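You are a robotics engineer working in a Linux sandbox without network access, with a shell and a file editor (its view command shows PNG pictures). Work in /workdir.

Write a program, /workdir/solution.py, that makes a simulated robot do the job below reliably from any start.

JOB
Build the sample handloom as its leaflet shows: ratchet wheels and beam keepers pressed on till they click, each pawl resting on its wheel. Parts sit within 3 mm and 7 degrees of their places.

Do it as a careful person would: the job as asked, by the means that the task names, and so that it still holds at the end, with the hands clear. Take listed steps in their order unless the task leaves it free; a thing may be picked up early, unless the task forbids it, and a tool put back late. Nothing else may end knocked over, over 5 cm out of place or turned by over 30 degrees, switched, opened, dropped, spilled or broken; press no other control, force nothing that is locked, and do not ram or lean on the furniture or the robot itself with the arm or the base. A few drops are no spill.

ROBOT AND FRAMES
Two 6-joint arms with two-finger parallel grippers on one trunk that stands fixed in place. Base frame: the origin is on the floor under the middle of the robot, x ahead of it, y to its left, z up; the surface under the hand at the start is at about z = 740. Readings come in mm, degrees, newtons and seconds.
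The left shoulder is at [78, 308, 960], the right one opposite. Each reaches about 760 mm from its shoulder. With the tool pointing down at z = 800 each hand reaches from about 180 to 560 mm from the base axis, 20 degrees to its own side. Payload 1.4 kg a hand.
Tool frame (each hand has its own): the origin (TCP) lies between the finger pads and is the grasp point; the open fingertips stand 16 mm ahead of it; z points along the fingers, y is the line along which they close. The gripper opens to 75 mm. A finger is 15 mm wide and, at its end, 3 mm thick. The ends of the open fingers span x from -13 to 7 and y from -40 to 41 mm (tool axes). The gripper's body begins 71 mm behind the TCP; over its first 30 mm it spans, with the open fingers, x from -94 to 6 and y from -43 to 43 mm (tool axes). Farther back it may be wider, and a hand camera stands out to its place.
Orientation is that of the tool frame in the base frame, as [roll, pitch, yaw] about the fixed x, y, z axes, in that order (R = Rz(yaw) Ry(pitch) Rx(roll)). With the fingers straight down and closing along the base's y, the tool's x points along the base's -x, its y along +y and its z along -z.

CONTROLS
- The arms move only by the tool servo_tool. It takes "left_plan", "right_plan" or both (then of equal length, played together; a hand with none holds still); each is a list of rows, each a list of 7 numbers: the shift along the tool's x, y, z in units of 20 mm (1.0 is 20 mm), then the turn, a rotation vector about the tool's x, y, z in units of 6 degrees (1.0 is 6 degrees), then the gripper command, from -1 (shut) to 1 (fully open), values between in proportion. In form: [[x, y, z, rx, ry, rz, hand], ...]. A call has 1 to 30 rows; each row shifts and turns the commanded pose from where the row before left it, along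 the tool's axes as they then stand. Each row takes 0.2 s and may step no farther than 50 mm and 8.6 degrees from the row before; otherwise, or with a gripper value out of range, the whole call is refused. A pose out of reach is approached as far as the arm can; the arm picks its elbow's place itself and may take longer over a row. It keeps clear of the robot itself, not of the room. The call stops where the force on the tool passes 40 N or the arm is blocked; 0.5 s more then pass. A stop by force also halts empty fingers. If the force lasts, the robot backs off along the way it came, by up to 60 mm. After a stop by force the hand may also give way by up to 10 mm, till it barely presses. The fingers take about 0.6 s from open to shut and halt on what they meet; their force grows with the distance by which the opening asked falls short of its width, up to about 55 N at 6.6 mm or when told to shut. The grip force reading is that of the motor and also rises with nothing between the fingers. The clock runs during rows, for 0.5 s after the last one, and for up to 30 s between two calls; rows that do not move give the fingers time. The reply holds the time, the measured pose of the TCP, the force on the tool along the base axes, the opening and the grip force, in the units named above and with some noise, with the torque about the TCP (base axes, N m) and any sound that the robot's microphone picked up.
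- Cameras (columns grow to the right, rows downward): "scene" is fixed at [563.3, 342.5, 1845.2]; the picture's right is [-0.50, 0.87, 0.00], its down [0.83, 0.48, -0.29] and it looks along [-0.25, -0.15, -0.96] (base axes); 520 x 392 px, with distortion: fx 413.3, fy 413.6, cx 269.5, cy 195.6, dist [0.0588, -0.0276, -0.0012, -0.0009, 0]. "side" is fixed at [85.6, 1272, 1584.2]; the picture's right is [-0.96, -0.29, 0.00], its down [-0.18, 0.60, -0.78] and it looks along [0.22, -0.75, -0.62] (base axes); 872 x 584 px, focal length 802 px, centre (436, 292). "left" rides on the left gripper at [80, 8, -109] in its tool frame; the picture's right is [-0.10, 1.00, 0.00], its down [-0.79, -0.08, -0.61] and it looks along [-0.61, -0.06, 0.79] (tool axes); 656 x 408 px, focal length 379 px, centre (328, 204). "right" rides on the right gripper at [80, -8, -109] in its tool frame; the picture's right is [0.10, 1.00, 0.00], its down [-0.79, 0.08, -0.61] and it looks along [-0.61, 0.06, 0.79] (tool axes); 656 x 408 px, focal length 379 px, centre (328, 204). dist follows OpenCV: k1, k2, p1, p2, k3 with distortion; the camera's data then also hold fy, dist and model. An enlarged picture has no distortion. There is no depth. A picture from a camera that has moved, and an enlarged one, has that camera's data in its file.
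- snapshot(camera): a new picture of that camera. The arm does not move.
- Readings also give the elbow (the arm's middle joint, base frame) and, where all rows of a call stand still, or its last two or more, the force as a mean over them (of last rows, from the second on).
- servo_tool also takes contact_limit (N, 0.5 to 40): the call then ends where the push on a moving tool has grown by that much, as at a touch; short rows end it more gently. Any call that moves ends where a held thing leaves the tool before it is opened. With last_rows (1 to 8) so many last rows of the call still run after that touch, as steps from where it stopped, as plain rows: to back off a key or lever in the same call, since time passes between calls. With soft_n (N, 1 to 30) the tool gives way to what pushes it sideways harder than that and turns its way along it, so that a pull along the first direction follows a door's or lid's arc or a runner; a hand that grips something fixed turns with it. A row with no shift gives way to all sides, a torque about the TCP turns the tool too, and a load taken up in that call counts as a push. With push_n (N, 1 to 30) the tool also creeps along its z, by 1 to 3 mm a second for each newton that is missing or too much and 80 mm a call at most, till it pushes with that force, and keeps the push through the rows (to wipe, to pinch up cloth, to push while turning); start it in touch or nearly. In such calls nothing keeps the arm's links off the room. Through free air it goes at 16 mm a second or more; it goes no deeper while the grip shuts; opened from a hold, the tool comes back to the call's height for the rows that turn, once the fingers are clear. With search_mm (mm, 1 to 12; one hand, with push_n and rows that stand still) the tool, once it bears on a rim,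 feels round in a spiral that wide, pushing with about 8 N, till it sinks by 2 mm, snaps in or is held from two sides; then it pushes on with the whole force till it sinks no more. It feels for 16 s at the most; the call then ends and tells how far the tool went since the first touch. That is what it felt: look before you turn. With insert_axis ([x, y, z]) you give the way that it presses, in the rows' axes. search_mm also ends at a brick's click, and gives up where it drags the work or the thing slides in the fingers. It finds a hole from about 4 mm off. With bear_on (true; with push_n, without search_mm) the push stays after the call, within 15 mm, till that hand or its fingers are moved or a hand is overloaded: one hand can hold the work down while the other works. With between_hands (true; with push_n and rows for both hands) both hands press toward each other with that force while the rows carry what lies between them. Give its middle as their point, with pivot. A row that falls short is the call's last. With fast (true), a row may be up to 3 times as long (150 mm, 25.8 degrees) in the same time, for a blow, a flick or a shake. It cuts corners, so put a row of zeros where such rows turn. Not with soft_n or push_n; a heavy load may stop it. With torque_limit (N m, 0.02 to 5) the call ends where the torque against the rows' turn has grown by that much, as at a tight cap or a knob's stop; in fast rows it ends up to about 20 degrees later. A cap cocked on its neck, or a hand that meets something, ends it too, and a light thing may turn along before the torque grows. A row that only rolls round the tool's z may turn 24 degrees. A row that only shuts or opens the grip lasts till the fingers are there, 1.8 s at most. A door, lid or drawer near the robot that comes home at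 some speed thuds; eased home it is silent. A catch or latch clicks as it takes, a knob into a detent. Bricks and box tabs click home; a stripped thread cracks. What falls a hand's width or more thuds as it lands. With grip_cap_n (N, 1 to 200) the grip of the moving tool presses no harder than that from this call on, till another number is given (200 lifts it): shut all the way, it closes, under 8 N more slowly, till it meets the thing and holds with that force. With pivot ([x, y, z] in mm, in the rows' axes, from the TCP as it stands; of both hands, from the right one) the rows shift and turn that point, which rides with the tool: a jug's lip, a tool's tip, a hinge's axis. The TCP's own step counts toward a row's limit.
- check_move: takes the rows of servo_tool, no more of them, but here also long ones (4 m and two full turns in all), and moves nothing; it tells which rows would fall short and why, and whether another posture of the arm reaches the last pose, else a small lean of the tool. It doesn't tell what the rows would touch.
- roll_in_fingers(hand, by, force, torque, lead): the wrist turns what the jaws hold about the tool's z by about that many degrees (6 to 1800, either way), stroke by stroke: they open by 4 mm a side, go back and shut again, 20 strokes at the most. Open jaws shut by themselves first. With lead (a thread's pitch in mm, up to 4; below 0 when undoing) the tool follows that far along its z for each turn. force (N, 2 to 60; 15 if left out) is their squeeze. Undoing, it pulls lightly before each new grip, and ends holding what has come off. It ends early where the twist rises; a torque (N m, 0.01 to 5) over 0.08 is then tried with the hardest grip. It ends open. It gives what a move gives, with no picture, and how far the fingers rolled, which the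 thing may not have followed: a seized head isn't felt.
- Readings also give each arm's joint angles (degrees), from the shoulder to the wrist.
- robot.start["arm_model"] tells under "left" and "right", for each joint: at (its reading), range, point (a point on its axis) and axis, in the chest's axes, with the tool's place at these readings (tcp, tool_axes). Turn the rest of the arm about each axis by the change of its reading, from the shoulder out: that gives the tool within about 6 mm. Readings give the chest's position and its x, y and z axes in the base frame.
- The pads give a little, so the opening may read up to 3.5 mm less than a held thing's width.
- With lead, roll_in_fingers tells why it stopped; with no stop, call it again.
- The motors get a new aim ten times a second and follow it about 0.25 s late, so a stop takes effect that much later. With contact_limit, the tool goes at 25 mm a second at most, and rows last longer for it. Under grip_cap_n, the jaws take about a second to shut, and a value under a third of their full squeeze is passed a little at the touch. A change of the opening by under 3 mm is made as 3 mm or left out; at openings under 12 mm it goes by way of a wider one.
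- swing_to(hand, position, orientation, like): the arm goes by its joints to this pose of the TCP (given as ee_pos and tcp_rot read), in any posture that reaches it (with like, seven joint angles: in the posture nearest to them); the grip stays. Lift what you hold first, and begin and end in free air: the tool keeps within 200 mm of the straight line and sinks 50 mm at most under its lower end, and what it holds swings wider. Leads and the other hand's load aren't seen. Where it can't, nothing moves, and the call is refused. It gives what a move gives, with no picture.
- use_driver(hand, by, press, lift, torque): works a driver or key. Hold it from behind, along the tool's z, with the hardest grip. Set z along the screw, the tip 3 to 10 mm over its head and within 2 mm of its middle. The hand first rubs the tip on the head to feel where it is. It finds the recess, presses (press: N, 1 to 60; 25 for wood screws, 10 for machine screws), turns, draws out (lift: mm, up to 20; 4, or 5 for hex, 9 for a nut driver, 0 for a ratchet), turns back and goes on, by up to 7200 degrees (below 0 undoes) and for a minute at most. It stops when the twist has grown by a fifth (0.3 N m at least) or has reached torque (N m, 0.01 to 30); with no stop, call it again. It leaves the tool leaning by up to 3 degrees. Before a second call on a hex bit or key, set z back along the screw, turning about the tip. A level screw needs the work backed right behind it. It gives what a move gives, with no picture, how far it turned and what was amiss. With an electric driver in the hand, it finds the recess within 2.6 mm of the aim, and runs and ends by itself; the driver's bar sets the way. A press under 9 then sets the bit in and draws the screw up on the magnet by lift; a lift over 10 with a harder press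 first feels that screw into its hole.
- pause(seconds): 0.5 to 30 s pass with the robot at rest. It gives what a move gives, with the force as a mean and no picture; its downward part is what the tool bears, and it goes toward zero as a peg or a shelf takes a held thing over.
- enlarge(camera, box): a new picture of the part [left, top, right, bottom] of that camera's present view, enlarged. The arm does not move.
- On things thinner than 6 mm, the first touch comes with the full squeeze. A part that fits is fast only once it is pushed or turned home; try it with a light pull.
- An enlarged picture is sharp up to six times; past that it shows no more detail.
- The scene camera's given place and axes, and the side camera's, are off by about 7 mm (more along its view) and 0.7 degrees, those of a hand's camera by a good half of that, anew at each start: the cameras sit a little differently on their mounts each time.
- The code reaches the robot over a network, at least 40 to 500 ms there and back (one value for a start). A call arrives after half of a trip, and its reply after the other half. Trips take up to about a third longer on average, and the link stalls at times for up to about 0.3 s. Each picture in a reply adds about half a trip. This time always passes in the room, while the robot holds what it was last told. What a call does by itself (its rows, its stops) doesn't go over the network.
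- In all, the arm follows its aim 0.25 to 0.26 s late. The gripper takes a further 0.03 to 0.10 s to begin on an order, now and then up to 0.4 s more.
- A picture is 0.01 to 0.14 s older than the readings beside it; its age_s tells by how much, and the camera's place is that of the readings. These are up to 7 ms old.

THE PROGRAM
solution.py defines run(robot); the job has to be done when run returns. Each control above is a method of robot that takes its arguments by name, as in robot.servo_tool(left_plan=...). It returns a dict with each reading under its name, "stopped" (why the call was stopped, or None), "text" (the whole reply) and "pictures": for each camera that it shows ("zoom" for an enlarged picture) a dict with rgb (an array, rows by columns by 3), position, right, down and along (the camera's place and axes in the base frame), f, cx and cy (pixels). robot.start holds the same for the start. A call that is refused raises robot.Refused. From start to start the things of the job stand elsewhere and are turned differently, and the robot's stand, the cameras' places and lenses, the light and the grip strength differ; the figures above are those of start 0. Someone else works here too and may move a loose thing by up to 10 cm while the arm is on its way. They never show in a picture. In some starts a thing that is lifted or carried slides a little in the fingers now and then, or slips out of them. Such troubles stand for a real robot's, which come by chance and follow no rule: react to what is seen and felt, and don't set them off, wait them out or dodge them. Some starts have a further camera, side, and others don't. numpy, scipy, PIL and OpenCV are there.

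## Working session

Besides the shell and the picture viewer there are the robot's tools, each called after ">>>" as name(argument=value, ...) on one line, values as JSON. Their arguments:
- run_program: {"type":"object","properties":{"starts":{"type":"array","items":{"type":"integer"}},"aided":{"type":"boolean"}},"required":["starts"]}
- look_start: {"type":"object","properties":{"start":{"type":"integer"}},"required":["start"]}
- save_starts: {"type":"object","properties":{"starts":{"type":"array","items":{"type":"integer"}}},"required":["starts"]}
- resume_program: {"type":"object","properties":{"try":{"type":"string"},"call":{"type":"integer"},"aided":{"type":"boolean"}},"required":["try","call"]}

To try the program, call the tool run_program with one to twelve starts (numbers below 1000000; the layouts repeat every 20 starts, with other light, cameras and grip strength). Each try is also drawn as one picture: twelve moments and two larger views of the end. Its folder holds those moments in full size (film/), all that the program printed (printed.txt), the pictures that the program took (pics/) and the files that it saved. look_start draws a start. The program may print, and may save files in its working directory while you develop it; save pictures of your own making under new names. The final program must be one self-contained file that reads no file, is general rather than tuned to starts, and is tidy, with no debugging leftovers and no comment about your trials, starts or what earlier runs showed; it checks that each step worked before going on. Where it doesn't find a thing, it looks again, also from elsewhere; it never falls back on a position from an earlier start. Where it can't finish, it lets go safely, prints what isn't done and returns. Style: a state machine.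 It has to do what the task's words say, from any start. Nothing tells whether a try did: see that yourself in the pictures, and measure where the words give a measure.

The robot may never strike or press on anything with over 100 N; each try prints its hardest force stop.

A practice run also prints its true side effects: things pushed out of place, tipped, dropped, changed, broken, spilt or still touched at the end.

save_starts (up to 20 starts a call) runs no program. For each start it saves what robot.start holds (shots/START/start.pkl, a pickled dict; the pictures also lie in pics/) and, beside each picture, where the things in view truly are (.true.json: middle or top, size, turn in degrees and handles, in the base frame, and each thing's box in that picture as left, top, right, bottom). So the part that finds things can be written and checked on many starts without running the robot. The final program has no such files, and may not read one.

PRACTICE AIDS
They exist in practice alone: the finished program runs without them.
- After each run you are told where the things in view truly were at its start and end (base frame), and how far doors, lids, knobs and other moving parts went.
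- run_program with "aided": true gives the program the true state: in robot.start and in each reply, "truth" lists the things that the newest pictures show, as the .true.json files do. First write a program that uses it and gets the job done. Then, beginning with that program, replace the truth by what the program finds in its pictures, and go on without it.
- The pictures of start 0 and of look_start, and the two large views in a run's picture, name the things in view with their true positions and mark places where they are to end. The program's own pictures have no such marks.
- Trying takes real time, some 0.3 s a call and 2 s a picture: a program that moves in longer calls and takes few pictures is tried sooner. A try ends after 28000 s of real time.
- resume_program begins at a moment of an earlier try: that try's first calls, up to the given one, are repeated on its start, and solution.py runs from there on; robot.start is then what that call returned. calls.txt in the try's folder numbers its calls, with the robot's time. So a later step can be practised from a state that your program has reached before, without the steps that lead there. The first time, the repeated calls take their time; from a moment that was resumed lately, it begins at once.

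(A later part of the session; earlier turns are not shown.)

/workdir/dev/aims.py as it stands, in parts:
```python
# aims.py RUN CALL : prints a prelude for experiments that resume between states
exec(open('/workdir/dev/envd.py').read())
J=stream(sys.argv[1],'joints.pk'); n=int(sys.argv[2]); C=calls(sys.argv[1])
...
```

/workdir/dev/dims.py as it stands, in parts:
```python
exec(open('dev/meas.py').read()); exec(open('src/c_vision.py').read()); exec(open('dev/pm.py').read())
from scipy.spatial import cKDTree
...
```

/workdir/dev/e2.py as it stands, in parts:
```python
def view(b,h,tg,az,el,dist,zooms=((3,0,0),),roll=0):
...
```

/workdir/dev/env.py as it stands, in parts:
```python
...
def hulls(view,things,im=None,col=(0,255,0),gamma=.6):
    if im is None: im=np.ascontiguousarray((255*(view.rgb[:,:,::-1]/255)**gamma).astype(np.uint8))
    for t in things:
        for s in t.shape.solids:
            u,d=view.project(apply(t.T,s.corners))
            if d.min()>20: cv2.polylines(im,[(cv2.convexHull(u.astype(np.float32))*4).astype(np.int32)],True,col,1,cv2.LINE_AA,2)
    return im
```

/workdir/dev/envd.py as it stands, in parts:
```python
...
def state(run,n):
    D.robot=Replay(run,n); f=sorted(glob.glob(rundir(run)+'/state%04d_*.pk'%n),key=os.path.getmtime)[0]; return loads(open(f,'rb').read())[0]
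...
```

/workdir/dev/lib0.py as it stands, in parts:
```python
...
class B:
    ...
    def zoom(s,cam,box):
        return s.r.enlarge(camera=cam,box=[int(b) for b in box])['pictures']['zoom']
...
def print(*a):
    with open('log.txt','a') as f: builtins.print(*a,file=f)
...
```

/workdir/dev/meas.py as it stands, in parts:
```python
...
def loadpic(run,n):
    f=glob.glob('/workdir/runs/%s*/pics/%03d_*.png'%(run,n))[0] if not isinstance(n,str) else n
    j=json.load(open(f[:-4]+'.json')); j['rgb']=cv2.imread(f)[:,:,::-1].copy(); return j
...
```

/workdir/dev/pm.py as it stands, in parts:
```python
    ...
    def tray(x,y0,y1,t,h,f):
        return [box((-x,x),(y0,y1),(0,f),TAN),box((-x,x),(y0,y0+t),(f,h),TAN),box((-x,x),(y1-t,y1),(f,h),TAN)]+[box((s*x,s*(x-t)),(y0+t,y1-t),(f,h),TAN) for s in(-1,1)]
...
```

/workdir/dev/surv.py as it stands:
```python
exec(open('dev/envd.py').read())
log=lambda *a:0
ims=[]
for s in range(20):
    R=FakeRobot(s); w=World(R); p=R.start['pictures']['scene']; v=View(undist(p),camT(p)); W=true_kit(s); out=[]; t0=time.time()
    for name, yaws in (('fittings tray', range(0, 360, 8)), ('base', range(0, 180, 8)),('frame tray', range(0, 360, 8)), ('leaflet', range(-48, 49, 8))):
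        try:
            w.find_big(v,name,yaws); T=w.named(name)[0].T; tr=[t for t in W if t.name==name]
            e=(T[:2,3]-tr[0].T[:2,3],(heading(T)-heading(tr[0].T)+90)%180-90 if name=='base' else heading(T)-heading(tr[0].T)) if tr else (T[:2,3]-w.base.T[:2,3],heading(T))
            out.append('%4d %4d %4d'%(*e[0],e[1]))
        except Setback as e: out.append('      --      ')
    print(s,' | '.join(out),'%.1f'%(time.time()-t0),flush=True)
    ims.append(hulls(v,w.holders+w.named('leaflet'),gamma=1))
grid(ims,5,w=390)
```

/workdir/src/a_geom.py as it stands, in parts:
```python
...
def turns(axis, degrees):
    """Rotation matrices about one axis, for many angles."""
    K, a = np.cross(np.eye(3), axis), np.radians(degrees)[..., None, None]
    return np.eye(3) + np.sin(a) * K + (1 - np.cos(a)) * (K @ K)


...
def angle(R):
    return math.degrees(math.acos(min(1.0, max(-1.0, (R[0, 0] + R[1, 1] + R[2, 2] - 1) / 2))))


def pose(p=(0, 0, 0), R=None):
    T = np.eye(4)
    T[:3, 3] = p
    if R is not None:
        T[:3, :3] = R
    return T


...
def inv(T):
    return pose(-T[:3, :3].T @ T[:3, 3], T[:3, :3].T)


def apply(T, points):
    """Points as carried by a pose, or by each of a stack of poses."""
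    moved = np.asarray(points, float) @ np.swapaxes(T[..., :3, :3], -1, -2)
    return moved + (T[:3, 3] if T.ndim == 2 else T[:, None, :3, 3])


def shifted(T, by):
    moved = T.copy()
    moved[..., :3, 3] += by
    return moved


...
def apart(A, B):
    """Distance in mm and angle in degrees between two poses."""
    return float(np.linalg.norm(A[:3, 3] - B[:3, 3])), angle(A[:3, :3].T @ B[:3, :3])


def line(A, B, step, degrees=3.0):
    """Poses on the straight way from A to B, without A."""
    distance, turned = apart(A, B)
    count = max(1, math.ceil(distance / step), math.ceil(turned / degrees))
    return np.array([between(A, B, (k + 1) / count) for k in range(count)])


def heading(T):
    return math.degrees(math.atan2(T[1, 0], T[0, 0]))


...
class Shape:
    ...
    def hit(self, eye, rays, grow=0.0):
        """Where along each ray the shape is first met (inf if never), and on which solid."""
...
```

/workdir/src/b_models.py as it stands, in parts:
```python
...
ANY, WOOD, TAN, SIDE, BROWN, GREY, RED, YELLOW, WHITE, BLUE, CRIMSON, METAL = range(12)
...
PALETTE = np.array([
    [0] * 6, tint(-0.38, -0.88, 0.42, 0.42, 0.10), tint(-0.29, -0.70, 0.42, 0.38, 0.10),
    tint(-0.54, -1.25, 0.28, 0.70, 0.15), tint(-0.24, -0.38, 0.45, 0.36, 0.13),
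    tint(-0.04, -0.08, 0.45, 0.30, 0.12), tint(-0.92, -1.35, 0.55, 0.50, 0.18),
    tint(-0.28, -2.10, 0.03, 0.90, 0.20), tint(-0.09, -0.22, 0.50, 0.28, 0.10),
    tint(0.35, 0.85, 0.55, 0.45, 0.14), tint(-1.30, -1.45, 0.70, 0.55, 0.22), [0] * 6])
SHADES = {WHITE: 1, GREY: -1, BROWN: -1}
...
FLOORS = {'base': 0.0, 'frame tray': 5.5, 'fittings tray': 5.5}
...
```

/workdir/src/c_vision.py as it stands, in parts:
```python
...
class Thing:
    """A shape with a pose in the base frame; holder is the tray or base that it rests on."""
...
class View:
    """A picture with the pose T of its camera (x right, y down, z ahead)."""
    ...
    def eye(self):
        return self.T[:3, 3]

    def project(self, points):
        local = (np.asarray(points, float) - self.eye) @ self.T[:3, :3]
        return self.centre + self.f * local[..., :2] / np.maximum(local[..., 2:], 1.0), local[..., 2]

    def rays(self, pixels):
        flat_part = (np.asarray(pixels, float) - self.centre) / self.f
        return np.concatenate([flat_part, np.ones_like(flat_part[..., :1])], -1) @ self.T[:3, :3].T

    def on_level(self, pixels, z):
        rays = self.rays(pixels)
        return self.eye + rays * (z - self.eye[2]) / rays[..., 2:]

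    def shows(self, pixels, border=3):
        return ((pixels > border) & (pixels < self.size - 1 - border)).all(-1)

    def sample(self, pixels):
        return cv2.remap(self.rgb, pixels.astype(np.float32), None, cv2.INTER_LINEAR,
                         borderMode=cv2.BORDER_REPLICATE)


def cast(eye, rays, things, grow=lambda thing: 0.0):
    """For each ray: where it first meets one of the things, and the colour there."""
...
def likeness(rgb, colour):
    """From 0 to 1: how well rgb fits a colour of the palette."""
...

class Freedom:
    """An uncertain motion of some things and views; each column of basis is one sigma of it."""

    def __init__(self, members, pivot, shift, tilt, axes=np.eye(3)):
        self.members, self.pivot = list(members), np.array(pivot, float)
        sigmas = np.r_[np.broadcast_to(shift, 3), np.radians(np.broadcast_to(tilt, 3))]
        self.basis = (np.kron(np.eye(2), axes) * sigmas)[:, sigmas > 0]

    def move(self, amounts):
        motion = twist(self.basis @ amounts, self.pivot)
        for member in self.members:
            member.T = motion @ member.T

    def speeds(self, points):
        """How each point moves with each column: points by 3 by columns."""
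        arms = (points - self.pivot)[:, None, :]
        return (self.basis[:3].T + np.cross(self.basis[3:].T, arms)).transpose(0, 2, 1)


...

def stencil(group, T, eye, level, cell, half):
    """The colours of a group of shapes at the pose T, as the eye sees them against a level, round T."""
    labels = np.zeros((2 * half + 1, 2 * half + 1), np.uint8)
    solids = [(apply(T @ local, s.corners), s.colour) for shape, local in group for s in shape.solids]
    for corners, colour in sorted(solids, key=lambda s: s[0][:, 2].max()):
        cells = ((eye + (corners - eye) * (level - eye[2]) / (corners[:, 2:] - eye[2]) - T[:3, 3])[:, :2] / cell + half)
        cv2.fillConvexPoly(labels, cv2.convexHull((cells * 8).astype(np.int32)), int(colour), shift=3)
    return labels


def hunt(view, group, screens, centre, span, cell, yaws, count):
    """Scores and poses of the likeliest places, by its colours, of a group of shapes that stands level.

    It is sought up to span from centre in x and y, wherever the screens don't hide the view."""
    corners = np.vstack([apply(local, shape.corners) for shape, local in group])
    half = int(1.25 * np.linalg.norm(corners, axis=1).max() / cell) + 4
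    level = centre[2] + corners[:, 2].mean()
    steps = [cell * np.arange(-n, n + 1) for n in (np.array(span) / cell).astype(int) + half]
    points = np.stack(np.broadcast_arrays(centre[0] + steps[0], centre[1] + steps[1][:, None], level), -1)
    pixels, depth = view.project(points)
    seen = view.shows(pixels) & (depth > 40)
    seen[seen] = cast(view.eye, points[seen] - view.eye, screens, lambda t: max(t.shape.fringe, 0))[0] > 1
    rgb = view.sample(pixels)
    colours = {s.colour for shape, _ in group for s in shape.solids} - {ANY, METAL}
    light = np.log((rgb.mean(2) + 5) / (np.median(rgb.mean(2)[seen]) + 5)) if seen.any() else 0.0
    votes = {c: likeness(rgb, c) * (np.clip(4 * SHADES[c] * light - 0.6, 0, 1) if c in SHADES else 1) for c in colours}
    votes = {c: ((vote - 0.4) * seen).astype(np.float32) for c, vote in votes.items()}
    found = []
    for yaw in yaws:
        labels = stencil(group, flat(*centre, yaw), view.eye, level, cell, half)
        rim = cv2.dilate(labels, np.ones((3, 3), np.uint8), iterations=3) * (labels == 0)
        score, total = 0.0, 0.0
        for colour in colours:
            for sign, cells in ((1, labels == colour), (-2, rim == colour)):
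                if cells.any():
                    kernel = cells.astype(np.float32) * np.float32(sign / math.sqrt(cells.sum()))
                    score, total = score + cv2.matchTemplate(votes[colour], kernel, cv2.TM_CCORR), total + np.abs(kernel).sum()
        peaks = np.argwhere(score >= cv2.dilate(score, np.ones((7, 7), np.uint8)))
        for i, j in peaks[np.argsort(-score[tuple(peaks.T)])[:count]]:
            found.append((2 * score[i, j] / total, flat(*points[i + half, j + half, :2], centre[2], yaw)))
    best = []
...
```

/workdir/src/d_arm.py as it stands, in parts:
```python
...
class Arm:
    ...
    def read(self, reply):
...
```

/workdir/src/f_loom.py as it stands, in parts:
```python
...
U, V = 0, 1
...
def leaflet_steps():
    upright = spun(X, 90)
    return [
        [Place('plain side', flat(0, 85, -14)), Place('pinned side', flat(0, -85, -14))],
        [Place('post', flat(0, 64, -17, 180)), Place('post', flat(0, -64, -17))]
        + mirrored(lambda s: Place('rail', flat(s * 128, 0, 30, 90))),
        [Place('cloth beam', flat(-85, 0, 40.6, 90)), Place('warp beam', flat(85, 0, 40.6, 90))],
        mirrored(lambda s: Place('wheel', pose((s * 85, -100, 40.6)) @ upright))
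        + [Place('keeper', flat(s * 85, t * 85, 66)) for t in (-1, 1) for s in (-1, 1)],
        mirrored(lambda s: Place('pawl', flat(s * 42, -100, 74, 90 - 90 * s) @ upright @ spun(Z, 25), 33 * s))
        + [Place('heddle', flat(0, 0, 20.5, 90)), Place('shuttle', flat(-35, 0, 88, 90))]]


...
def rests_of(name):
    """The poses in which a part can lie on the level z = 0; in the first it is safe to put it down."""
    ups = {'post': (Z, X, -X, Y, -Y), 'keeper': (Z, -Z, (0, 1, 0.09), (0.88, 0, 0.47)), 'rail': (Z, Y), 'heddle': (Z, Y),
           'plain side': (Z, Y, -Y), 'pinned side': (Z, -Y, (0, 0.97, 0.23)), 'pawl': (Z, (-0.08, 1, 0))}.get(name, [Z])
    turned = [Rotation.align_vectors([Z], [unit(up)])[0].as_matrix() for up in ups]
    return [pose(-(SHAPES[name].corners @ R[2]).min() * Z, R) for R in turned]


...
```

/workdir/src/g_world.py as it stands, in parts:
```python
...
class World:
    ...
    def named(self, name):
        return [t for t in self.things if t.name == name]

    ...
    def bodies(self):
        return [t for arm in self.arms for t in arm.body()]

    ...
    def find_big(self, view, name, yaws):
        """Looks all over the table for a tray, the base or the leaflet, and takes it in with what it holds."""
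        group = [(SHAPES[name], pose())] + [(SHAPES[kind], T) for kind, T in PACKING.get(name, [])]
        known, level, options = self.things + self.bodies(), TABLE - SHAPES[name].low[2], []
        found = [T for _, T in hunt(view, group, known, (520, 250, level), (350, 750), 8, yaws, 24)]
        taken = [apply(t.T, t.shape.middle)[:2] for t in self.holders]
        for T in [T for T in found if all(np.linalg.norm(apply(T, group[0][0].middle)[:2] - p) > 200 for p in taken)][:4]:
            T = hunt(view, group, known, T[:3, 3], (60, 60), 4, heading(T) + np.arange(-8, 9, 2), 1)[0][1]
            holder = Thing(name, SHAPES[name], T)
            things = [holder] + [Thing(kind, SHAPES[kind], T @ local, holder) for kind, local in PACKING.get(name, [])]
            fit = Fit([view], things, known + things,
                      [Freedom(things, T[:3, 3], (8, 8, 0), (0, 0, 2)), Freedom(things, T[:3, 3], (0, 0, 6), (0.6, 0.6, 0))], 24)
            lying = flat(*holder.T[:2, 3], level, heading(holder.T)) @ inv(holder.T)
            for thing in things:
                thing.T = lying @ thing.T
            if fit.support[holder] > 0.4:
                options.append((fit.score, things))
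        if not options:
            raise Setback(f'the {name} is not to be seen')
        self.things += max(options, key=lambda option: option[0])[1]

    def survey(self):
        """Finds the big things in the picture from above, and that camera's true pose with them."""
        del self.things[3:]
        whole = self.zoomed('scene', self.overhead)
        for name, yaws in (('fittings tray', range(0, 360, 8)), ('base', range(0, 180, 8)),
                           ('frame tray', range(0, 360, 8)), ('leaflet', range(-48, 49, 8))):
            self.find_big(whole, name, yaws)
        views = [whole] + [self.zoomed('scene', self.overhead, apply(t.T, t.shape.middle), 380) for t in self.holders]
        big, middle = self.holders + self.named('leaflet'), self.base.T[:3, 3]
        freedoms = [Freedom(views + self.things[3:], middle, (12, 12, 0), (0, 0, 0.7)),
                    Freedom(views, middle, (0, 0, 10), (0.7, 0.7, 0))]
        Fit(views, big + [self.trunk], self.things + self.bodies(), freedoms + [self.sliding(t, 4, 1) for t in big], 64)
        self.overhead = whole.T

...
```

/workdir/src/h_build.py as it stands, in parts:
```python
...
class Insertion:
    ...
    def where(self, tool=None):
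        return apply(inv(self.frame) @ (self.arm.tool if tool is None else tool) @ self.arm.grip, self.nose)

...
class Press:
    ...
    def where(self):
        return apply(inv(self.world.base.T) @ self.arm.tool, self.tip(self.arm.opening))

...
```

View /workdir/v/a.png

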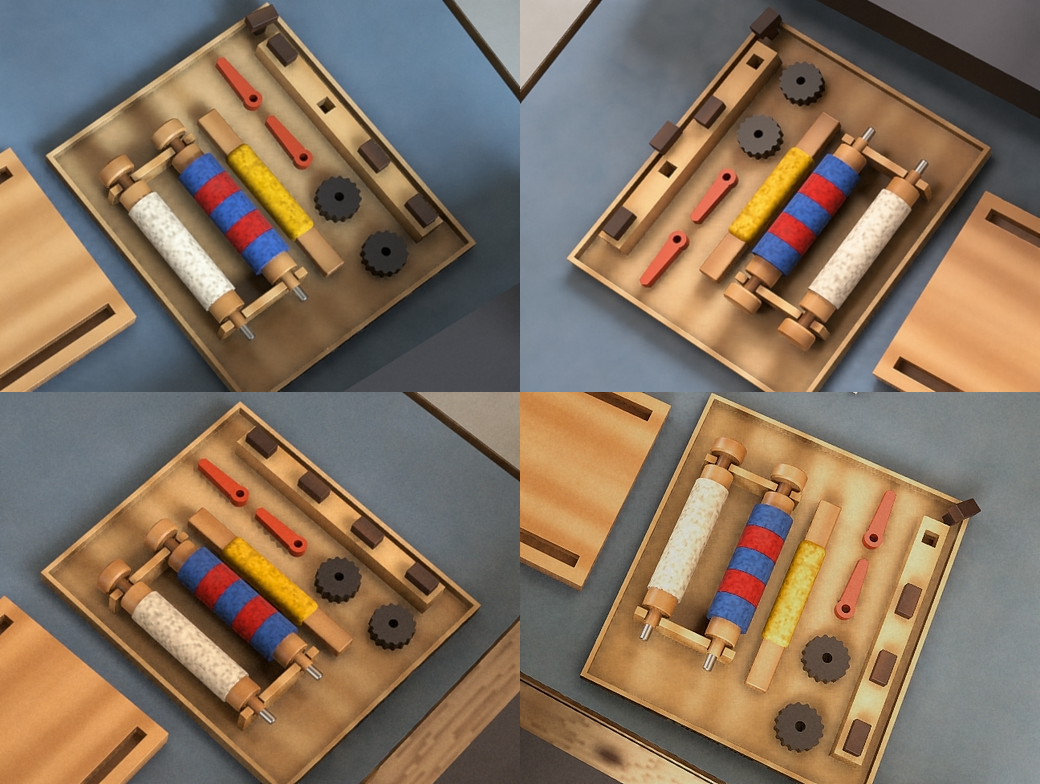

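```bash
cd /workdir && rm -rf src_old3 && cp -r src src_old4 && python3 - <<'E'
s=open('src/c_vision.py').read()
i=s.index('\n\n\n\n\ndef stencil')
s=s[:i]+'''


def stencil(group, T, eye, level, cell, half):
    """The colours of a group of shapes at the pose T, as the eye sees them against a level, round T."""
    labels = np.zeros((2 * half + 1, 2 * half + 1), np.uint8)
    solids = [(apply(T @ local, s.corners), s.colour) for shape, local in group for s in shape.solids]
    for corners, colour in sorted(solids, key=lambda s: s[0][:, 2].max()):
        cells = ((eye + (corners - eye) * (level - eye[2]) / (corners[:, 2:] - eye[2]) - T[:3, 3])[:, :2] / cell + half)
        cv2.fillConvexPoly(labels, cv2.convexHull((cells * 8).astype(np.int32)), int(colour), shift=3)
    return labels


def grain(picture, faint):
    """How the edges run at each pixel, as two channels: the cosine and the sine of twice their angle."""
    x, y = (np.atleast_3d(cv2.Sobel(picture, cv2.CV_32F, k, 1 - k, scale=0.25)) for k in (1, 0))
    doubled = np.dstack([(x * x - y * y).sum(2), 2 * (x * y).sum(2)])
    return doubled / (np.linalg.norm(doubled, axis=2, keepdims=True) + np.float32(faint ** 2))


def hunt(view, group, screens, centre, span, cell, attitudes, count):
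    """Scores and poses of the likeliest places of a group of shapes, by its colours and its outline.

    It is sought in each of the attitudes, level with centre and up to span from it in x and y, wherever the screens
    neither hide the view nor account for it."""
    corners = np.vstack([apply(local, shape.corners) for shape, local in group])
    slant = np.linalg.norm(view.eye - centre) / (view.eye - centre)[2]
    half, level = int(1.15 * slant * np.linalg.norm(corners, axis=1).max() / cell) + 4, centre[2] + corners[:, 2].mean()
    steps = [cell * np.arange(-n, n + 1) for n in (np.array(span) / cell).astype(int) + half]
    points = np.stack(np.broadcast_arrays(centre[0] + steps[0], centre[1] + steps[1][:, None], level), -1)
    pixels, depth = view.project(points)
    seen = view.shows(pixels) & (depth > 40)
    seen[seen] = cast(view.eye, points[seen] - view.eye, screens, lambda t: max(t.shape.fringe, 0))[0] > 1
    rgb = view.sample(pixels, 0.35 * cell * view.f / np.median(depth))
    edges = cv2.GaussianBlur(grain(np.log(rgb + 20), 0.3) * seen[..., None], (0, 0), 0.7)
    colours = {s.colour for shape, _ in group for s in shape.solids} - {ANY, METAL}
    light = np.log((rgb.mean(2) + 5) / (np.median(rgb.mean(2)[seen]) + 5)) if seen.any() else 0.0
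    votes = {c: likeness(rgb, c) * (np.clip(4 * SHADES[c] * light - 0.6, 0, 1) if c in SHADES else 1) for c in colours}
    votes = {c: ((vote - 0.4) * seen).astype(np.float32) for c, vote in votes.items()}
    found = []
    for R in attitudes:
        labels = stencil(group, pose(centre, R), view.eye, level, cell, half)
        rim = cv2.dilate(labels, np.ones((3, 3), np.uint8), iterations=3) * (labels == 0)
        score, total = 0.0, 0.0
        for colour in colours:
            kernel = sum(sign * cells / math.sqrt(max(cells.sum(), 1))
                         for sign, cells in ((1, labels == colour), (-2, rim == colour))).astype(np.float32)
            score, total = score + cv2.matchTemplate(votes[colour], kernel, cv2.TM_CCORR), total + np.abs(kernel).sum()
        outline = grain(cv2.GaussianBlur((labels > 0).astype(np.float32), (0, 0), 0.7), 0.6)
        score = 2 * score / total + EW * cv2.matchTemplate(edges, outline, cv2.TM_CCORR) / np.linalg.norm(outline, axis=2).sum()
        peaks = np.argwhere(score >= cv2.dilate(score, np.ones((7, 7), np.uint8)))
        for i, j in peaks[np.argsort(-score[tuple(peaks.T)])[:count]]:
            found.append((score[i, j], pose((*points[i + half, j + half, :2], centre[2]), R)))
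    best = []
    for score, T in sorted(found, key=lambda f: -f[0]):
        if len(best) < count and all(apart(T, other)[0] > 6 * cell or apart(T, other)[1] > 40 for _, other in best):
            best.append((score, T))
    return best
EW=1.0
'''
s=s.replace('''    def sample(self, pixels):
        return cv2.remap(self.rgb, pixels.astype(np.float32), None, cv2.INTER_LINEAR,
                         borderMode=cv2.BORDER_REPLICATE)''','''    def sample(self, pixels, blur=0.0):
        rgb = cv2.GaussianBlur(self.rgb, (0, 0), blur) if blur > 0.7 else self.rgb
        return cv2.remap(rgb, pixels.astype(np.float32), None, cv2.INTER_LINEAR, borderMode=cv2.BORDER_REPLICATE)''')
open('src/c_vision.py','w').write(s)
s=open('src/g_world.py').read()
s=s.replace("(350, 750), 8, yaws, 24)","(350, 750), 8, turns(Z, yaws), 24)").replace("4, heading(T) + np.arange(-8, 9, 2), 1)","4, turns(Z, heading(T) + np.arange(-8, 9, 2)), 1)")
open('src/g_world.py','w').write(s)
E
python3 dev/surv.py 2>&1 | tail -22
```

```text
0   -5   10    0 |   -5    9    0 |   -8    7    0 |  233   69  -10 7.3
1   10   11    0 |    6   12    0 |    4   13    0 |  191   89   -4 7.6
2    9   13    1 |    1   13    1 |   -6   13    0 |  211   13   -2 7.7
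3    4   -9    0 |    3  -13    0 |    0  -13    0 |  234   16    0 7.4
4   -1   -1    0 |    2   -4    0 |    6   -4    0 |  190  -44    5 7.3
5   26    8    0 |   22   10    0 |   18   11    0 |  193   -2    2 8.0
6   13  -25    0 |   16  -23    0 |   14  -22    0 |  151   75    8 7.4
7   -9    0    0 |   -9    0    0 |   -9    1    0 |  203  -34    6 7.8
8    0    5    0 |    3    4    0 |    3    7    0 |  199   65    0 7.7
9    0   -3    0 |    0   -4    0 |   -1   -1    0 |  198 -106    5 7.5
10   -3    7    0 |   -6    1    0 |  -10   -1    0 |  203  -49    0 7.0
11    7   -3    0 |    3   -4    0 |   -3   -6    0 |  157   22    6 6.9
12    6   -8    0 |    9  -11    0 |    9  -11    0 |  227    8   -1 7.6
13   10    3    0 |   10    5    0 |   10    8    0 |  252 -112   -9 8.2
14    0   13   -1 |    4    9    0 |    7   10    0 |  249   65   -8 7.0
15   -6    3    0 |   -4    3    0 |   -5    4    0 |  150   29   -1 7.6
16   14    7   -1 |   19    7   -1 |   26    7    0 |  230    7   -9 6.9
17   12  -14    0 |   14  -14    0 |   15  -16    0 |  191  -91    1 7.5
18    3   -7    0 |    8   -8    0 |   11   -7    0 |  220   19   -5 7.3
19    5    8    0 |    0    9    0 |   -2    8    0 |  172    2    6 8.1
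```

```bash
cd /workdir && cat > dev/fnd.py <<'E'
exec(open('dev/envd.py').read())
log=lambda *a:0
if len(sys.argv)>1: EW=float(sys.argv[1])
def parts_known(w,part): return [t for t in w.things+w.bodies() if t is not part and t.name not in FLOORS and t.name!='table']
for r in ('018_start1','019_start0','018_start5','019_start13','019_start3','019_start4','019_start10','019_start15'):
    b=state(r,8); w=b.world
    fs=sorted(glob.glob('/workdir/runs/%s/pics/*zoom.png'%r)); V={n:View(loadpic(None,f),w.overhead) for n,f in zip(('fittings tray','base','frame tray'),fs[1:4])}
    out=[]
    for name in (sys.argv[2].split(',') if len(sys.argv)>2 else ('wheel','pawl','shuttle','warp beam','rail','post','heddle','plain side','keeper')):
        part=w.named(name)[0]; tray=part.holder; v=V[tray.name]; sh=part.shape
        known=parts_known(w,part)
        if name=='keeper': known=[t for t in known if t.name!='keeper']
        att=np.vstack([turns(Z,np.arange(0,360,12))@T[:3,:3] for T in rests_of(name)])
        c=apply(tray.T,tray.shape.middle); true=apply(part.T,sh.middle); c[2]=true[2]; t0=time.time()
        F=hunt(v,[(sh,pose(-sh.middle))],known,c,(190,190),max(sh.reach/22,1.3),att,8)
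        if name=='keeper': out.append('\n   keeper '+' '.join('%.2f%s'%(s,apply(inv(tray.T),T[:3,3])[:2].round().astype(int)) for s,T in F))
        else:
            ok=[np.linalg.norm(T[:3,3]-true)<12 for s,T in F]
            out.append('%s %s/%.2f'%(name[:4],'%.2f'%F[ok.index(True)][0] if any(ok) else '--',max([s for (s,T),o in zip(F,ok) if np.linalg.norm(T[:3,3]-true)>25]+[0])))
    print(r[4:],' '.join(out),'%.1fs'%(time.time()-t0),flush=True)
E
python3 dev/fnd.py
```

```text
start1 whee --/0.91 pawl --/0.70 shut --/0.68 warp --/0.66 rail 0.52/0.61 post --/0.66 hedd --/0.90 plai --/0.55 
   keeper 0.74[ 28 -17] 0.74[ 28 -17] 0.72[122   4] 0.72[122   4] 0.71[ 20 -17] 0.71[ 20 -17] 0.70[ 17 -11] 0.70[ 17 -11] 2.9s
start0 whee --/1.01 pawl 0.93/0.65 shut --/0.63 warp 0.76/0.72 rail --/0.61 post --/0.58 hedd --/0.87 plai 0.82/0.56 
   keeper 0.85[ 103 -111] 0.85[ 103 -111] 0.81[ -38 -111] 0.81[ -38 -111] 0.80[ 105 -105] 0.80[ 105 -105] 0.78[ -34 -104] 0.78[ -34 -104] 2.6s
start5 whee --/1.05 pawl 1.17/0.76 shut --/0.68 warp 0.64/0.71 rail --/0.89 post --/0.69 hedd 1.11/1.09 plai --/0.58 
   keeper 1.00[ 111 -107] 1.00[ 111 -107] 1.00[-101 -108] 1.00[-101 -108] 1.00[-106  -99] 1.00[-106  -99] 0.96[  40 -107] 0.96[  40 -107] 3.0s
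start13 whee --/0.80 pawl 0.79/0.74 shut 0.50/0.48 warp 0.58/0.65 rail --/0.60 post --/0.61 hedd 0.97/0.69 plai 0.53/0.53 
   keeper 1.21[-105 -104] 1.21[-105 -104] 1.21[-100 -105] 1.21[-100 -105] 1.13[  35 -103] 1.13[  35 -103] 1.13[  41 -105] 1.13[  41 -105] 2.7s
start3 whee 1.08/0.92 pawl 1.14/0.71 shut --/0.57 warp 0.73/0.70 rail --/0.74 post --/0.57 hedd 0.88/0.87 plai 0.71/0.70 
   keeper 1.09[-105 -111] 1.09[-105 -111] 1.06[-106 -104] 1.06[-106 -104] 0.93[ 169 -107] 0.86[ 175 -109] 0.86[ 175 -109] 0.86[-100 -108] 2.7s
start4 whee 1.24/0.84 pawl 1.16/0.75 shut 0.67/0.59 warp 0.74/0.67 rail --/0.71 post --/0.54 hedd 0.96/0.80 plai 0.75/0.65 
   keeper 1.27[ 106 -105] 1.27[ 106 -105] 1.26[ 107 -103] 1.26[ 107 -103] 1.18[-105 -103] 1.18[-105 -103] 1.17[-107 -106] 1.17[-107 -106] 2.6s
start10 whee --/0.96 pawl 1.18/0.80 shut 0.62/0.69 warp 0.76/0.71 rail --/0.68 post --/0.70 hedd --/1.02 plai 0.95/0.76 
   keeper 1.13[-105 -106] 1.13[-105 -106] 1.11[ 107 -104] 1.11[ 107 -104] 0.97[-105 -101] 0.97[-105 -101] 0.94[ 106 -102] 0.94[ 106 -102] 2.8s
start15 whee 1.28/0.81 pawl 1.22/0.76 shut --/0.59 warp 0.70/0.65 rail --/0.67 post --/0.53 hedd --/0.82 plai 0.94/0.64 
   keeper 1.11[-102 -107] 1.11[-102 -107] 1.03[-106 -100] 1.03[-106 -100] 0.91[ -98 -102] 0.85[  39 -106] 0.85[  39 -106] 0.84[-107 -104] 2.9s
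```

```bash
cd /workdir && cat > dev/t.py <<'E'
exec(open('dev/envd.py').read())
log=lambda *a:0
ims=[]
for r in ('018_start1','019_start13'):
    b=state(r,8); w=b.world
    fs=sorted(glob.glob('/workdir/runs/%s/pics/*zoom.png'%r)); V={n:View(loadpic(None,f),w.overhead) for n,f in zip(('fittings tray','base','frame tray'),fs[1:4])}
    print(fs[:4]); 
    for n in ('fittings tray','frame tray'): ims.append(hulls(V[n],w.things[3:]))
cv2.imwrite('v/a.png',np.vstack([np.hstack(ims[:2]),np.hstack(ims[2:])]))
E
python3 dev/t.py
```

```text
['/workdir/runs/018_start1/pics/006_zoom.png', '/workdir/runs/018_start1/pics/007_zoom.png', '/workdir/runs/018_start1/pics/009_zoom.png', '/workdir/runs/018_start1/pics/010_zoom.png']
['/workdir/runs/019_start13/pics/006_zoom.png', '/workdir/runs/019_start13/pics/007_zoom.png', '/workdir/runs/019_start13/pics/009_zoom.png', '/workdir/runs/019_start13/pics/010_zoom.png']
```

View /workdir/v/a.png

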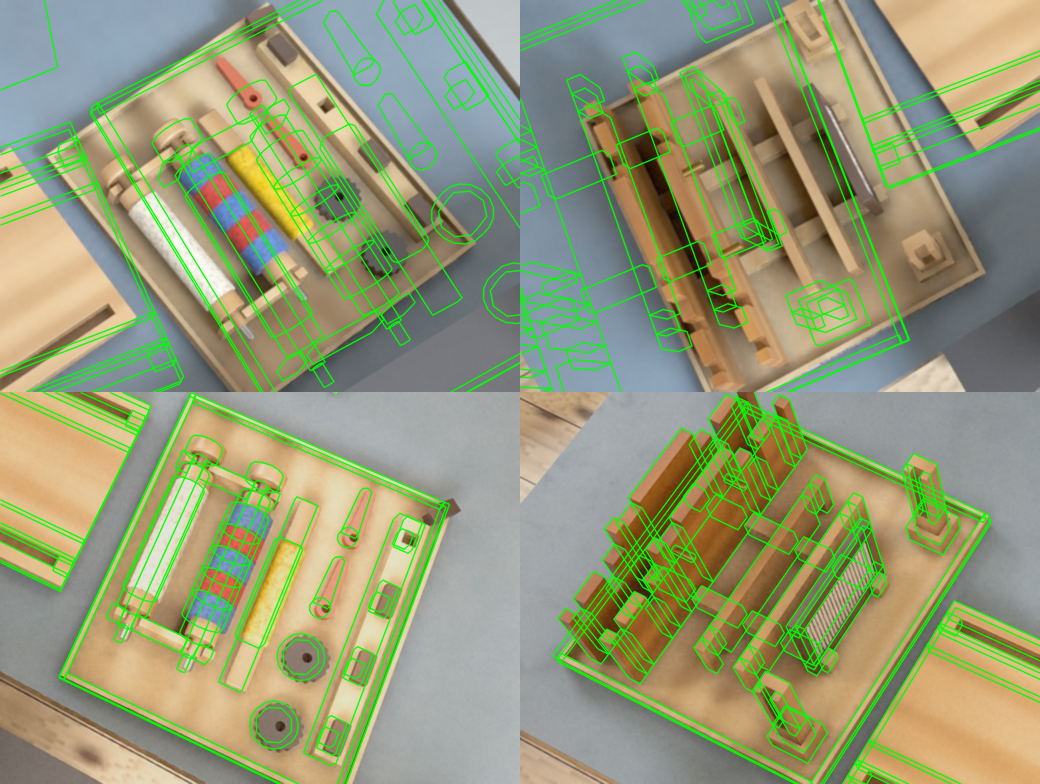

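```bash
cd /workdir && cat > dev/t.py <<'E'
exec(open('dev/envd.py').read())
log=lambda *a:0
def parts_known(w,part): return [t for t in w.things+w.bodies() if t is not part and t.name not in FLOORS and t.name!='table']
ims=[]
for r,name in (('019_start13','wheel'),('019_start0','shuttle'),('019_start3','rail'),('019_start4','post'),('019_start10','heddle'),('019_start15','warp beam')):
    b=state(r,8); w=b.world
    fs=sorted(glob.glob('/workdir/runs/%s/pics/*zoom.png'%r)); V={n:View(loadpic(None,f),w.overhead) for n,f in zip(('fittings tray','base','frame tray'),fs[1:4])}
    part=w.named(name)[0]; tray=part.holder; v=V[tray.name]; sh=part.shape
    known=parts_known(w,part)
    att=np.vstack([turns(Z,np.arange(0,360,12))@T[:3,:3] for T in rests_of(name)])
    c=apply(tray.T,tray.shape.middle); true=apply(part.T,sh.middle); c[2]=true[2]
    F=hunt(v,[(sh,pose(-sh.middle))],known,c,(190,190),max(sh.reach/22,1.3),att,4)
    print(name,[(round(float(s),2),(T[:3,3]-true).round()) for s,T in F])
    ims.append(hulls(v,[Thing('',sh,T@pose(-sh.middle)) for s,T in F],gamma=1))
cv2.imwrite('v/a.png',np.vstack([np.hstack(ims[:3]),np.hstack(ims[3:])]))
E
python3 dev/t.py
```

```text
wheel [(0.8, array([-62.,  64.,   0.])), (0.8, array([-62.,  64.,   0.])), (0.8, array([-62.,  72.,   0.])), (0.8, array([-62.,  72.,   0.]))]
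shuttle [(0.63, array([  70., -110.,    0.])), (0.63, array([  70., -110.,    0.])), (0.61, array([ -69., -105.,    0.])), (0.61, array([ -69., -105.,    0.]))]
rail [(0.74, array([ 71., 114.,   0.])), (0.74, array([ 71., 114.,   0.])), (0.68, array([-154.,  -20.,    0.])), (0.68, array([-154.,  -20.,    0.]))]
post [(0.54, array([-13.,   6.,   0.])), (0.54, array([-13.,   6.,   0.])), (0.54, array([-13.,   6.,   0.])), (0.54, array([-13.,   6.,   0.]))]
heddle [(1.02, array([25., 16.,  0.])), (1.02, array([25., 16.,  0.])), (0.83, array([28., 58.,  0.])), (0.83, array([28., 58.,  0.]))]
warp beam [(0.7, array([ 9., -2.,  0.])), (0.66, array([ 4., -2.,  0.])), (0.65, array([  50., -135.,    0.])), (0.64, array([-47.,  -7.,   0.]))]
```

View /workdir/v/a.png

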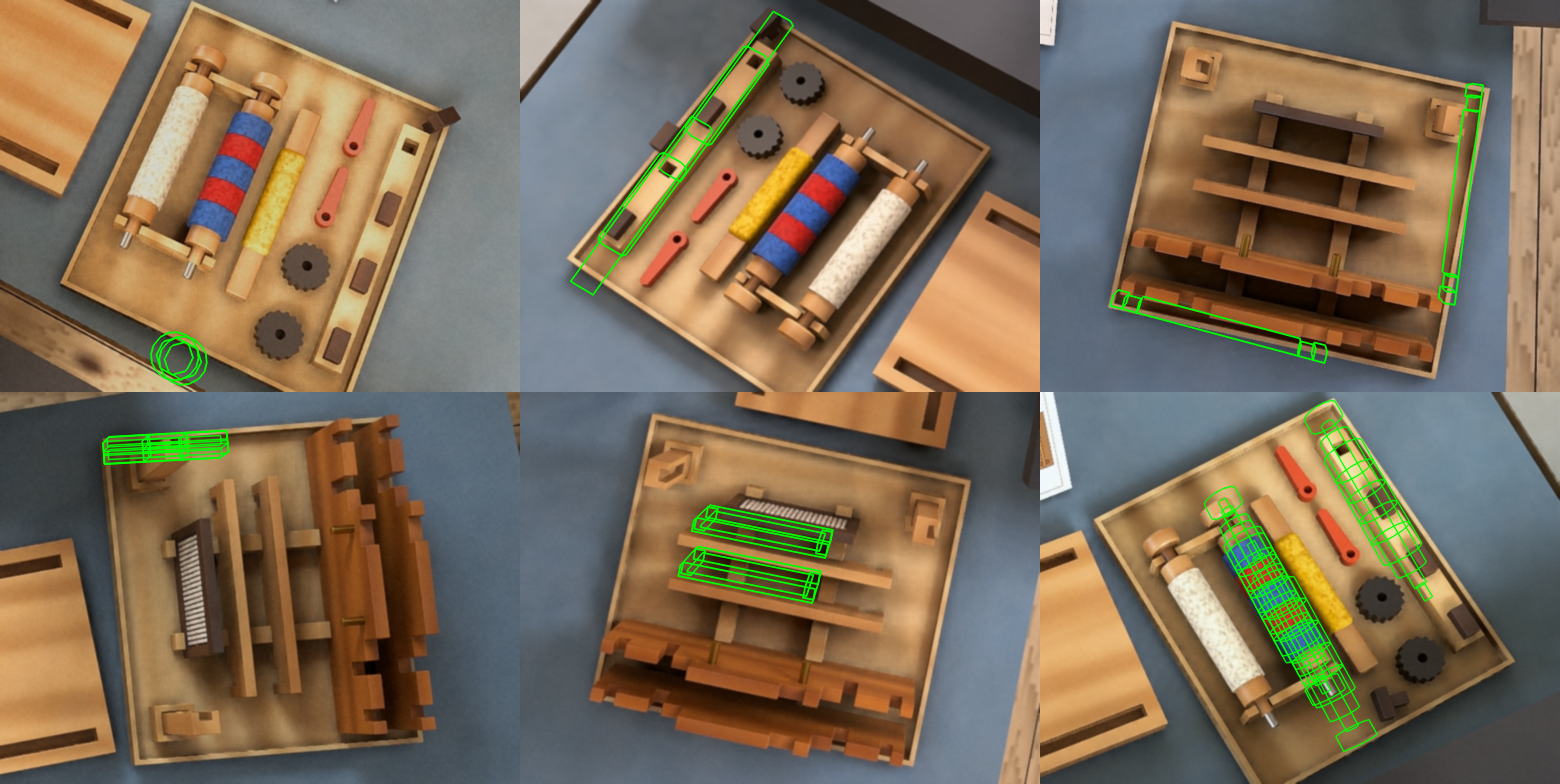

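```bash
cd /workdir && cp src_old4/c_vision.py src/c_vision.py && cp src_old4/g_world.py src/g_world.py && python3 - <<'E'
s=open('src/c_vision.py').read()
s=s.replace('\n\n\n\n\ndef stencil','\n\n\ndef stencil')
s=s.replace('''    light = np.log((rgb.mean(2) + 5) / (np.median(rgb.mean(2)[seen]) + 5)) if seen.any() else 0.0
    votes = {c: likeness(rgb, c) * (np.clip(4 * SHADES[c] * light - 0.6, 0, 1) if c in SHADES else 1) for c in colours}
    votes = {c: ((vote - 0.4) * seen).astype(np.float32) for c, vote in votes.items()}
''','''    votes = {c: ((vote(rgb, c) - 0.4) * seen).astype(np.float32) for c in colours}
''')
s=s.replace('''class Freedom:''','''def vote(rgb, colour):
    """The likeness of each pixel of a picture to a colour; a pale or a dark one must stand out as such, too."""
    light = np.log((rgb.mean(2) + 5) / (np.median(rgb.mean(2)) + 5))
    return likeness(rgb, colour) * (np.clip(4 * SHADES[colour] * light - 0.6, 0, 1) if colour in SHADES else 1)


class Freedom:''')
s=s.rstrip('\n')+'''


class Clues:
    """What a view shows that the known things don't account for, as maps on a grid of cell pixels:
    one for the edges of each direction, and one for each colour."""

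    WAYS, UNSEEN = 12, 0.25

    def __init__(self, view, known, cell):
        self.view, self.cell = view, cell = view, max(1, int(round(cell)))
        x, y = (cv2.Sobel(view.rgb, cv2.CV_32F, k, 1 - k, scale=0.25) for k in (1, 0))
        cosine, sine = (x * x - y * y).sum(2), 2 * (x * y).sum(2)
        sharp = np.clip((np.hypot(cosine, sine) ** 0.5 / (view.rgb.mean(2) + 30) - 0.06) / 0.1, 0, 1)
        ways = np.arctan2(sine, cosine)
        for marks in (Marks(view, thing, known, 9999) for thing in known):
            for ends in (marks.pixels[:, None] + marks.tangent[:, None] * [[-3], [3]]).round().astype(np.int32):
                cv2.line(sharp, *ends.tolist(), self.UNSEEN / 2, 5)
        near = np.ones((2 * cell + 1, 2 * cell + 1), np.uint8)
        maps = [cv2.dilate(sharp * np.clip(4 * np.cos(ways - 2 * math.pi * k / self.WAYS) - 2.6, 0, 1), near)[::cell, ::cell]
                for k in range(self.WAYS)]
        maps += [vote(view.rgb[::cell, ::cell], colour) for colour in range(len(PALETTE))]
        pixels = np.dstack(np.meshgrid(*[np.arange(0, n, cell) for n in view.size]))
        screens = [t for t in known if t.name not in FLOORS and t.name != 'table']
        hidden = np.isfinite(cast(view.eye, view.rays(pixels.reshape(-1, 2)), screens, lambda t: t.shape.fringe)[0])
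        self.maps = np.where(hidden.reshape(pixels.shape[:2]), self.UNSEEN, maps).astype(np.float32)

    def pattern(self, shape, T):
        """The cells of the maps at which a shape shows at the pose T, each with its weight."""
        view, eye = self.view, apply(inv(T), self.view.eye)
        points, tangents = shape.outline(eye)
        rng = np.random.default_rng(0)
        some = rng.permutation(len(points))[:150]
        some = some[shape.hit(eye, points[some] - eye, -0.1)[0] > 0.997]
        rims = view.project(apply(T, points[some]))[0]
        dx, dy = (view.project(apply(T, points[some] + tangents[some]))[0] - rims).T
        ways = (np.arctan2(dx, -dy) * self.WAYS / math.pi).round().astype(int) % self.WAYS
        inner = rng.uniform(shape.low, shape.high, (60, 3))
        at, solids = shape.hit(eye, inner - eye, -1.0)
        colours = np.array([s.colour for s in shape.solids])[solids]
        keep = np.isfinite(at) & (colours != METAL)
        cells = np.vstack([rims, view.project(apply(T, inner[keep]))[0]]) / self.cell
        weights = np.r_[np.full(len(ways), 0.65 / len(ways)), np.full(keep.sum(), 0.35 / max(keep.sum(), 1))]
        return np.r_[ways, self.WAYS + colours[keep]], cells.round().astype(int), weights

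    def match(self, shape, attitudes, centre, span):
        """For each attitude, the best score of a shape whose middle is level with centre and within about span of it,
        and its pose there. The best comes first."""
        pixel, depth = self.view.project(centre)
        reach, extent = (int(size * self.view.f / depth / self.cell) + 1 for size in (span, 1.5 * shape.reach))
        edge = reach + extent + int(np.abs(pixel / self.cell - np.clip(pixel, 0, self.view.size) / self.cell).max()) + 2
        maps, found = np.pad(self.maps, [(0, 0), (edge, edge), (edge, edge)]), []
        for R in attitudes:
            T = pose(centre - R @ shape.middle, R)
            ks, cells, weights = self.pattern(shape, T)
            score = sum(weight * maps[k, i:i + 2 * reach + 1, j:j + 2 * reach + 1]
                        for k, (j, i), weight in zip(ks, cells + edge - reach, weights.astype(np.float32)))
            best = np.array(np.unravel_index(score.argmax(), score.shape))[::-1]
            found.append((score.max(), shifted(T, self.view.on_level(pixel + (best - reach) * self.cell, centre[2]) - centre)))
        return sorted(found, key=lambda f: -f[0])
'''
open('src/c_vision.py','w').write(s)
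E
cat > dev/fnd.py <<'E'
exec(open('dev/envd.py').read())
log=lambda *a:0
ims=[]
for r in ('019_start0','019_start13','019_start3','019_start4','019_start10','019_start15'):
    b=state(r,8); w=b.world
    fs=sorted(glob.glob('/workdir/runs/%s/pics/*zoom.png'%r)); V={n:View(loadpic(None,f),w.overhead) for n,f in zip(('fittings tray','base','frame tray'),fs[1:4])}
    out=[]
    for name in (sys.argv[1].split(',') if len(sys.argv)>1 else ('wheel','pawl','shuttle','warp beam','rail','post','heddle','plain side','keeper')):
        part=w.named(name)[0]; tray=part.holder; v=V[tray.name]; sh=part.shape; t0=time.time()
        known=[t for t in w.things+w.bodies() if t is not part]
        att=np.vstack([turns(Z,np.arange(0,360,8))@T[:3,:3] for T in rests_of(name)])
        c=apply(tray.T,tray.shape.middle); true=apply(part.T,sh.middle); c[2]=true[2]
        cl=Clues(v,known,sh.reach/25)
        F=[]
        for d in itertools.product((-100,100),(-100,100),(0,)): F+=cl.match(sh,att,c+d,100)
        F.sort(key=lambda f:-f[0]); G=[]
        for s,T in F:
            m=apply(T,sh.middle)
            if all(np.linalg.norm(m-o)>20 for _,o,_ in G): G.append((s,m,T))
        if name=='keeper': out.append('\n   keeper '+' '.join('%.2f%s'%(s,apply(inv(tray.T),m)[:2].round().astype(int)) for s,m,T in G[:5]))
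        else:
            ok=[np.linalg.norm(m-true)<12 for s,m,T in G]
            out.append('%s %s/%.2f'%(name[:4],'%.2f'%G[ok.index(True)][0] if any(ok) else '--',max([s for s,m,T in G if np.linalg.norm(m-true)>25]+[0])))
    ims.append(hulls(v,[Thing('',sh,T) for s,m,T in G[:3]],gamma=1))
    print(r[4:],' '.join(out),'%.1fs'%(time.time()-t0),flush=True)
cv2.imwrite('v/a.png',np.vstack([np.hstack(ims[:3]),np.hstack(ims[3:])]))
E
python3 dev/fnd.py
```

```text
start0 whee 0.84/0.38 pawl 0.82/0.45 shut --/0.72 warp 0.72/0.57 rail --/0.84 post 0.72/0.78 hedd 0.85/0.59 plai 0.79/0.66 
   keeper 0.58[-144 -117] 0.55[-205  -52] 0.54[-216  149] 0.47[-219  119] 0.46[-32  78] 5.4s
start13 whee 0.81/0.51 pawl 0.81/0.52 shut --/0.73 warp 0.84/0.63 rail --/0.66 post 0.71/0.57 hedd 0.56/0.47 plai 0.59/0.55 
   keeper 0.72[-104 -104] 0.61[ 148 -124] 0.52[-181  110] 0.45[-186   77] 0.45[-124  -68] 5.3s
start3 whee 0.84/0.36 pawl 0.92/0.45 shut 0.93/0.66 warp 0.88/0.65 rail 0.87/0.70 post 0.85/0.69 hedd 0.79/0.52 plai 0.97/0.78 
   keeper 0.74[ 171 -111] 0.70[-105 -103] 0.49[-107  -82] 0.45[-62  84] 0.45[-33  78] 5.5s
start4 whee 0.92/0.37 pawl 0.86/0.47 shut 0.90/0.63 warp 0.89/0.59 rail 0.89/0.71 post 0.82/0.68 hedd 0.65/0.52 plai 0.71/0.57 
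   keeper 0.69[-105 -102] 0.66[-56  84] 0.46[27 65] 0.42[100  75] 0.38[62 64] 5.3s
start10 whee 0.71/0.38 pawl 0.91/0.50 shut 0.87/0.68 warp 0.87/0.58 rail 0.73/0.76 post 0.91/0.74 hedd 0.71/0.56 plai 0.82/0.61 
   keeper 0.70[-106 -100] 0.50[ 5 73] 0.48[56 67] 0.44[-95  83] 0.39[-61  89] 5.2s
start15 whee 0.88/0.33 pawl 0.90/0.44 shut --/0.78 warp 0.86/0.64 rail --/0.78 post 0.88/0.73 hedd 0.79/0.72 plai 0.80/0.56 
   keeper 0.82[-138    3] 0.70[-105  -99] 0.48[-2 68] 0.47[-133   23] 0.42[-39  69] 5.6s
```

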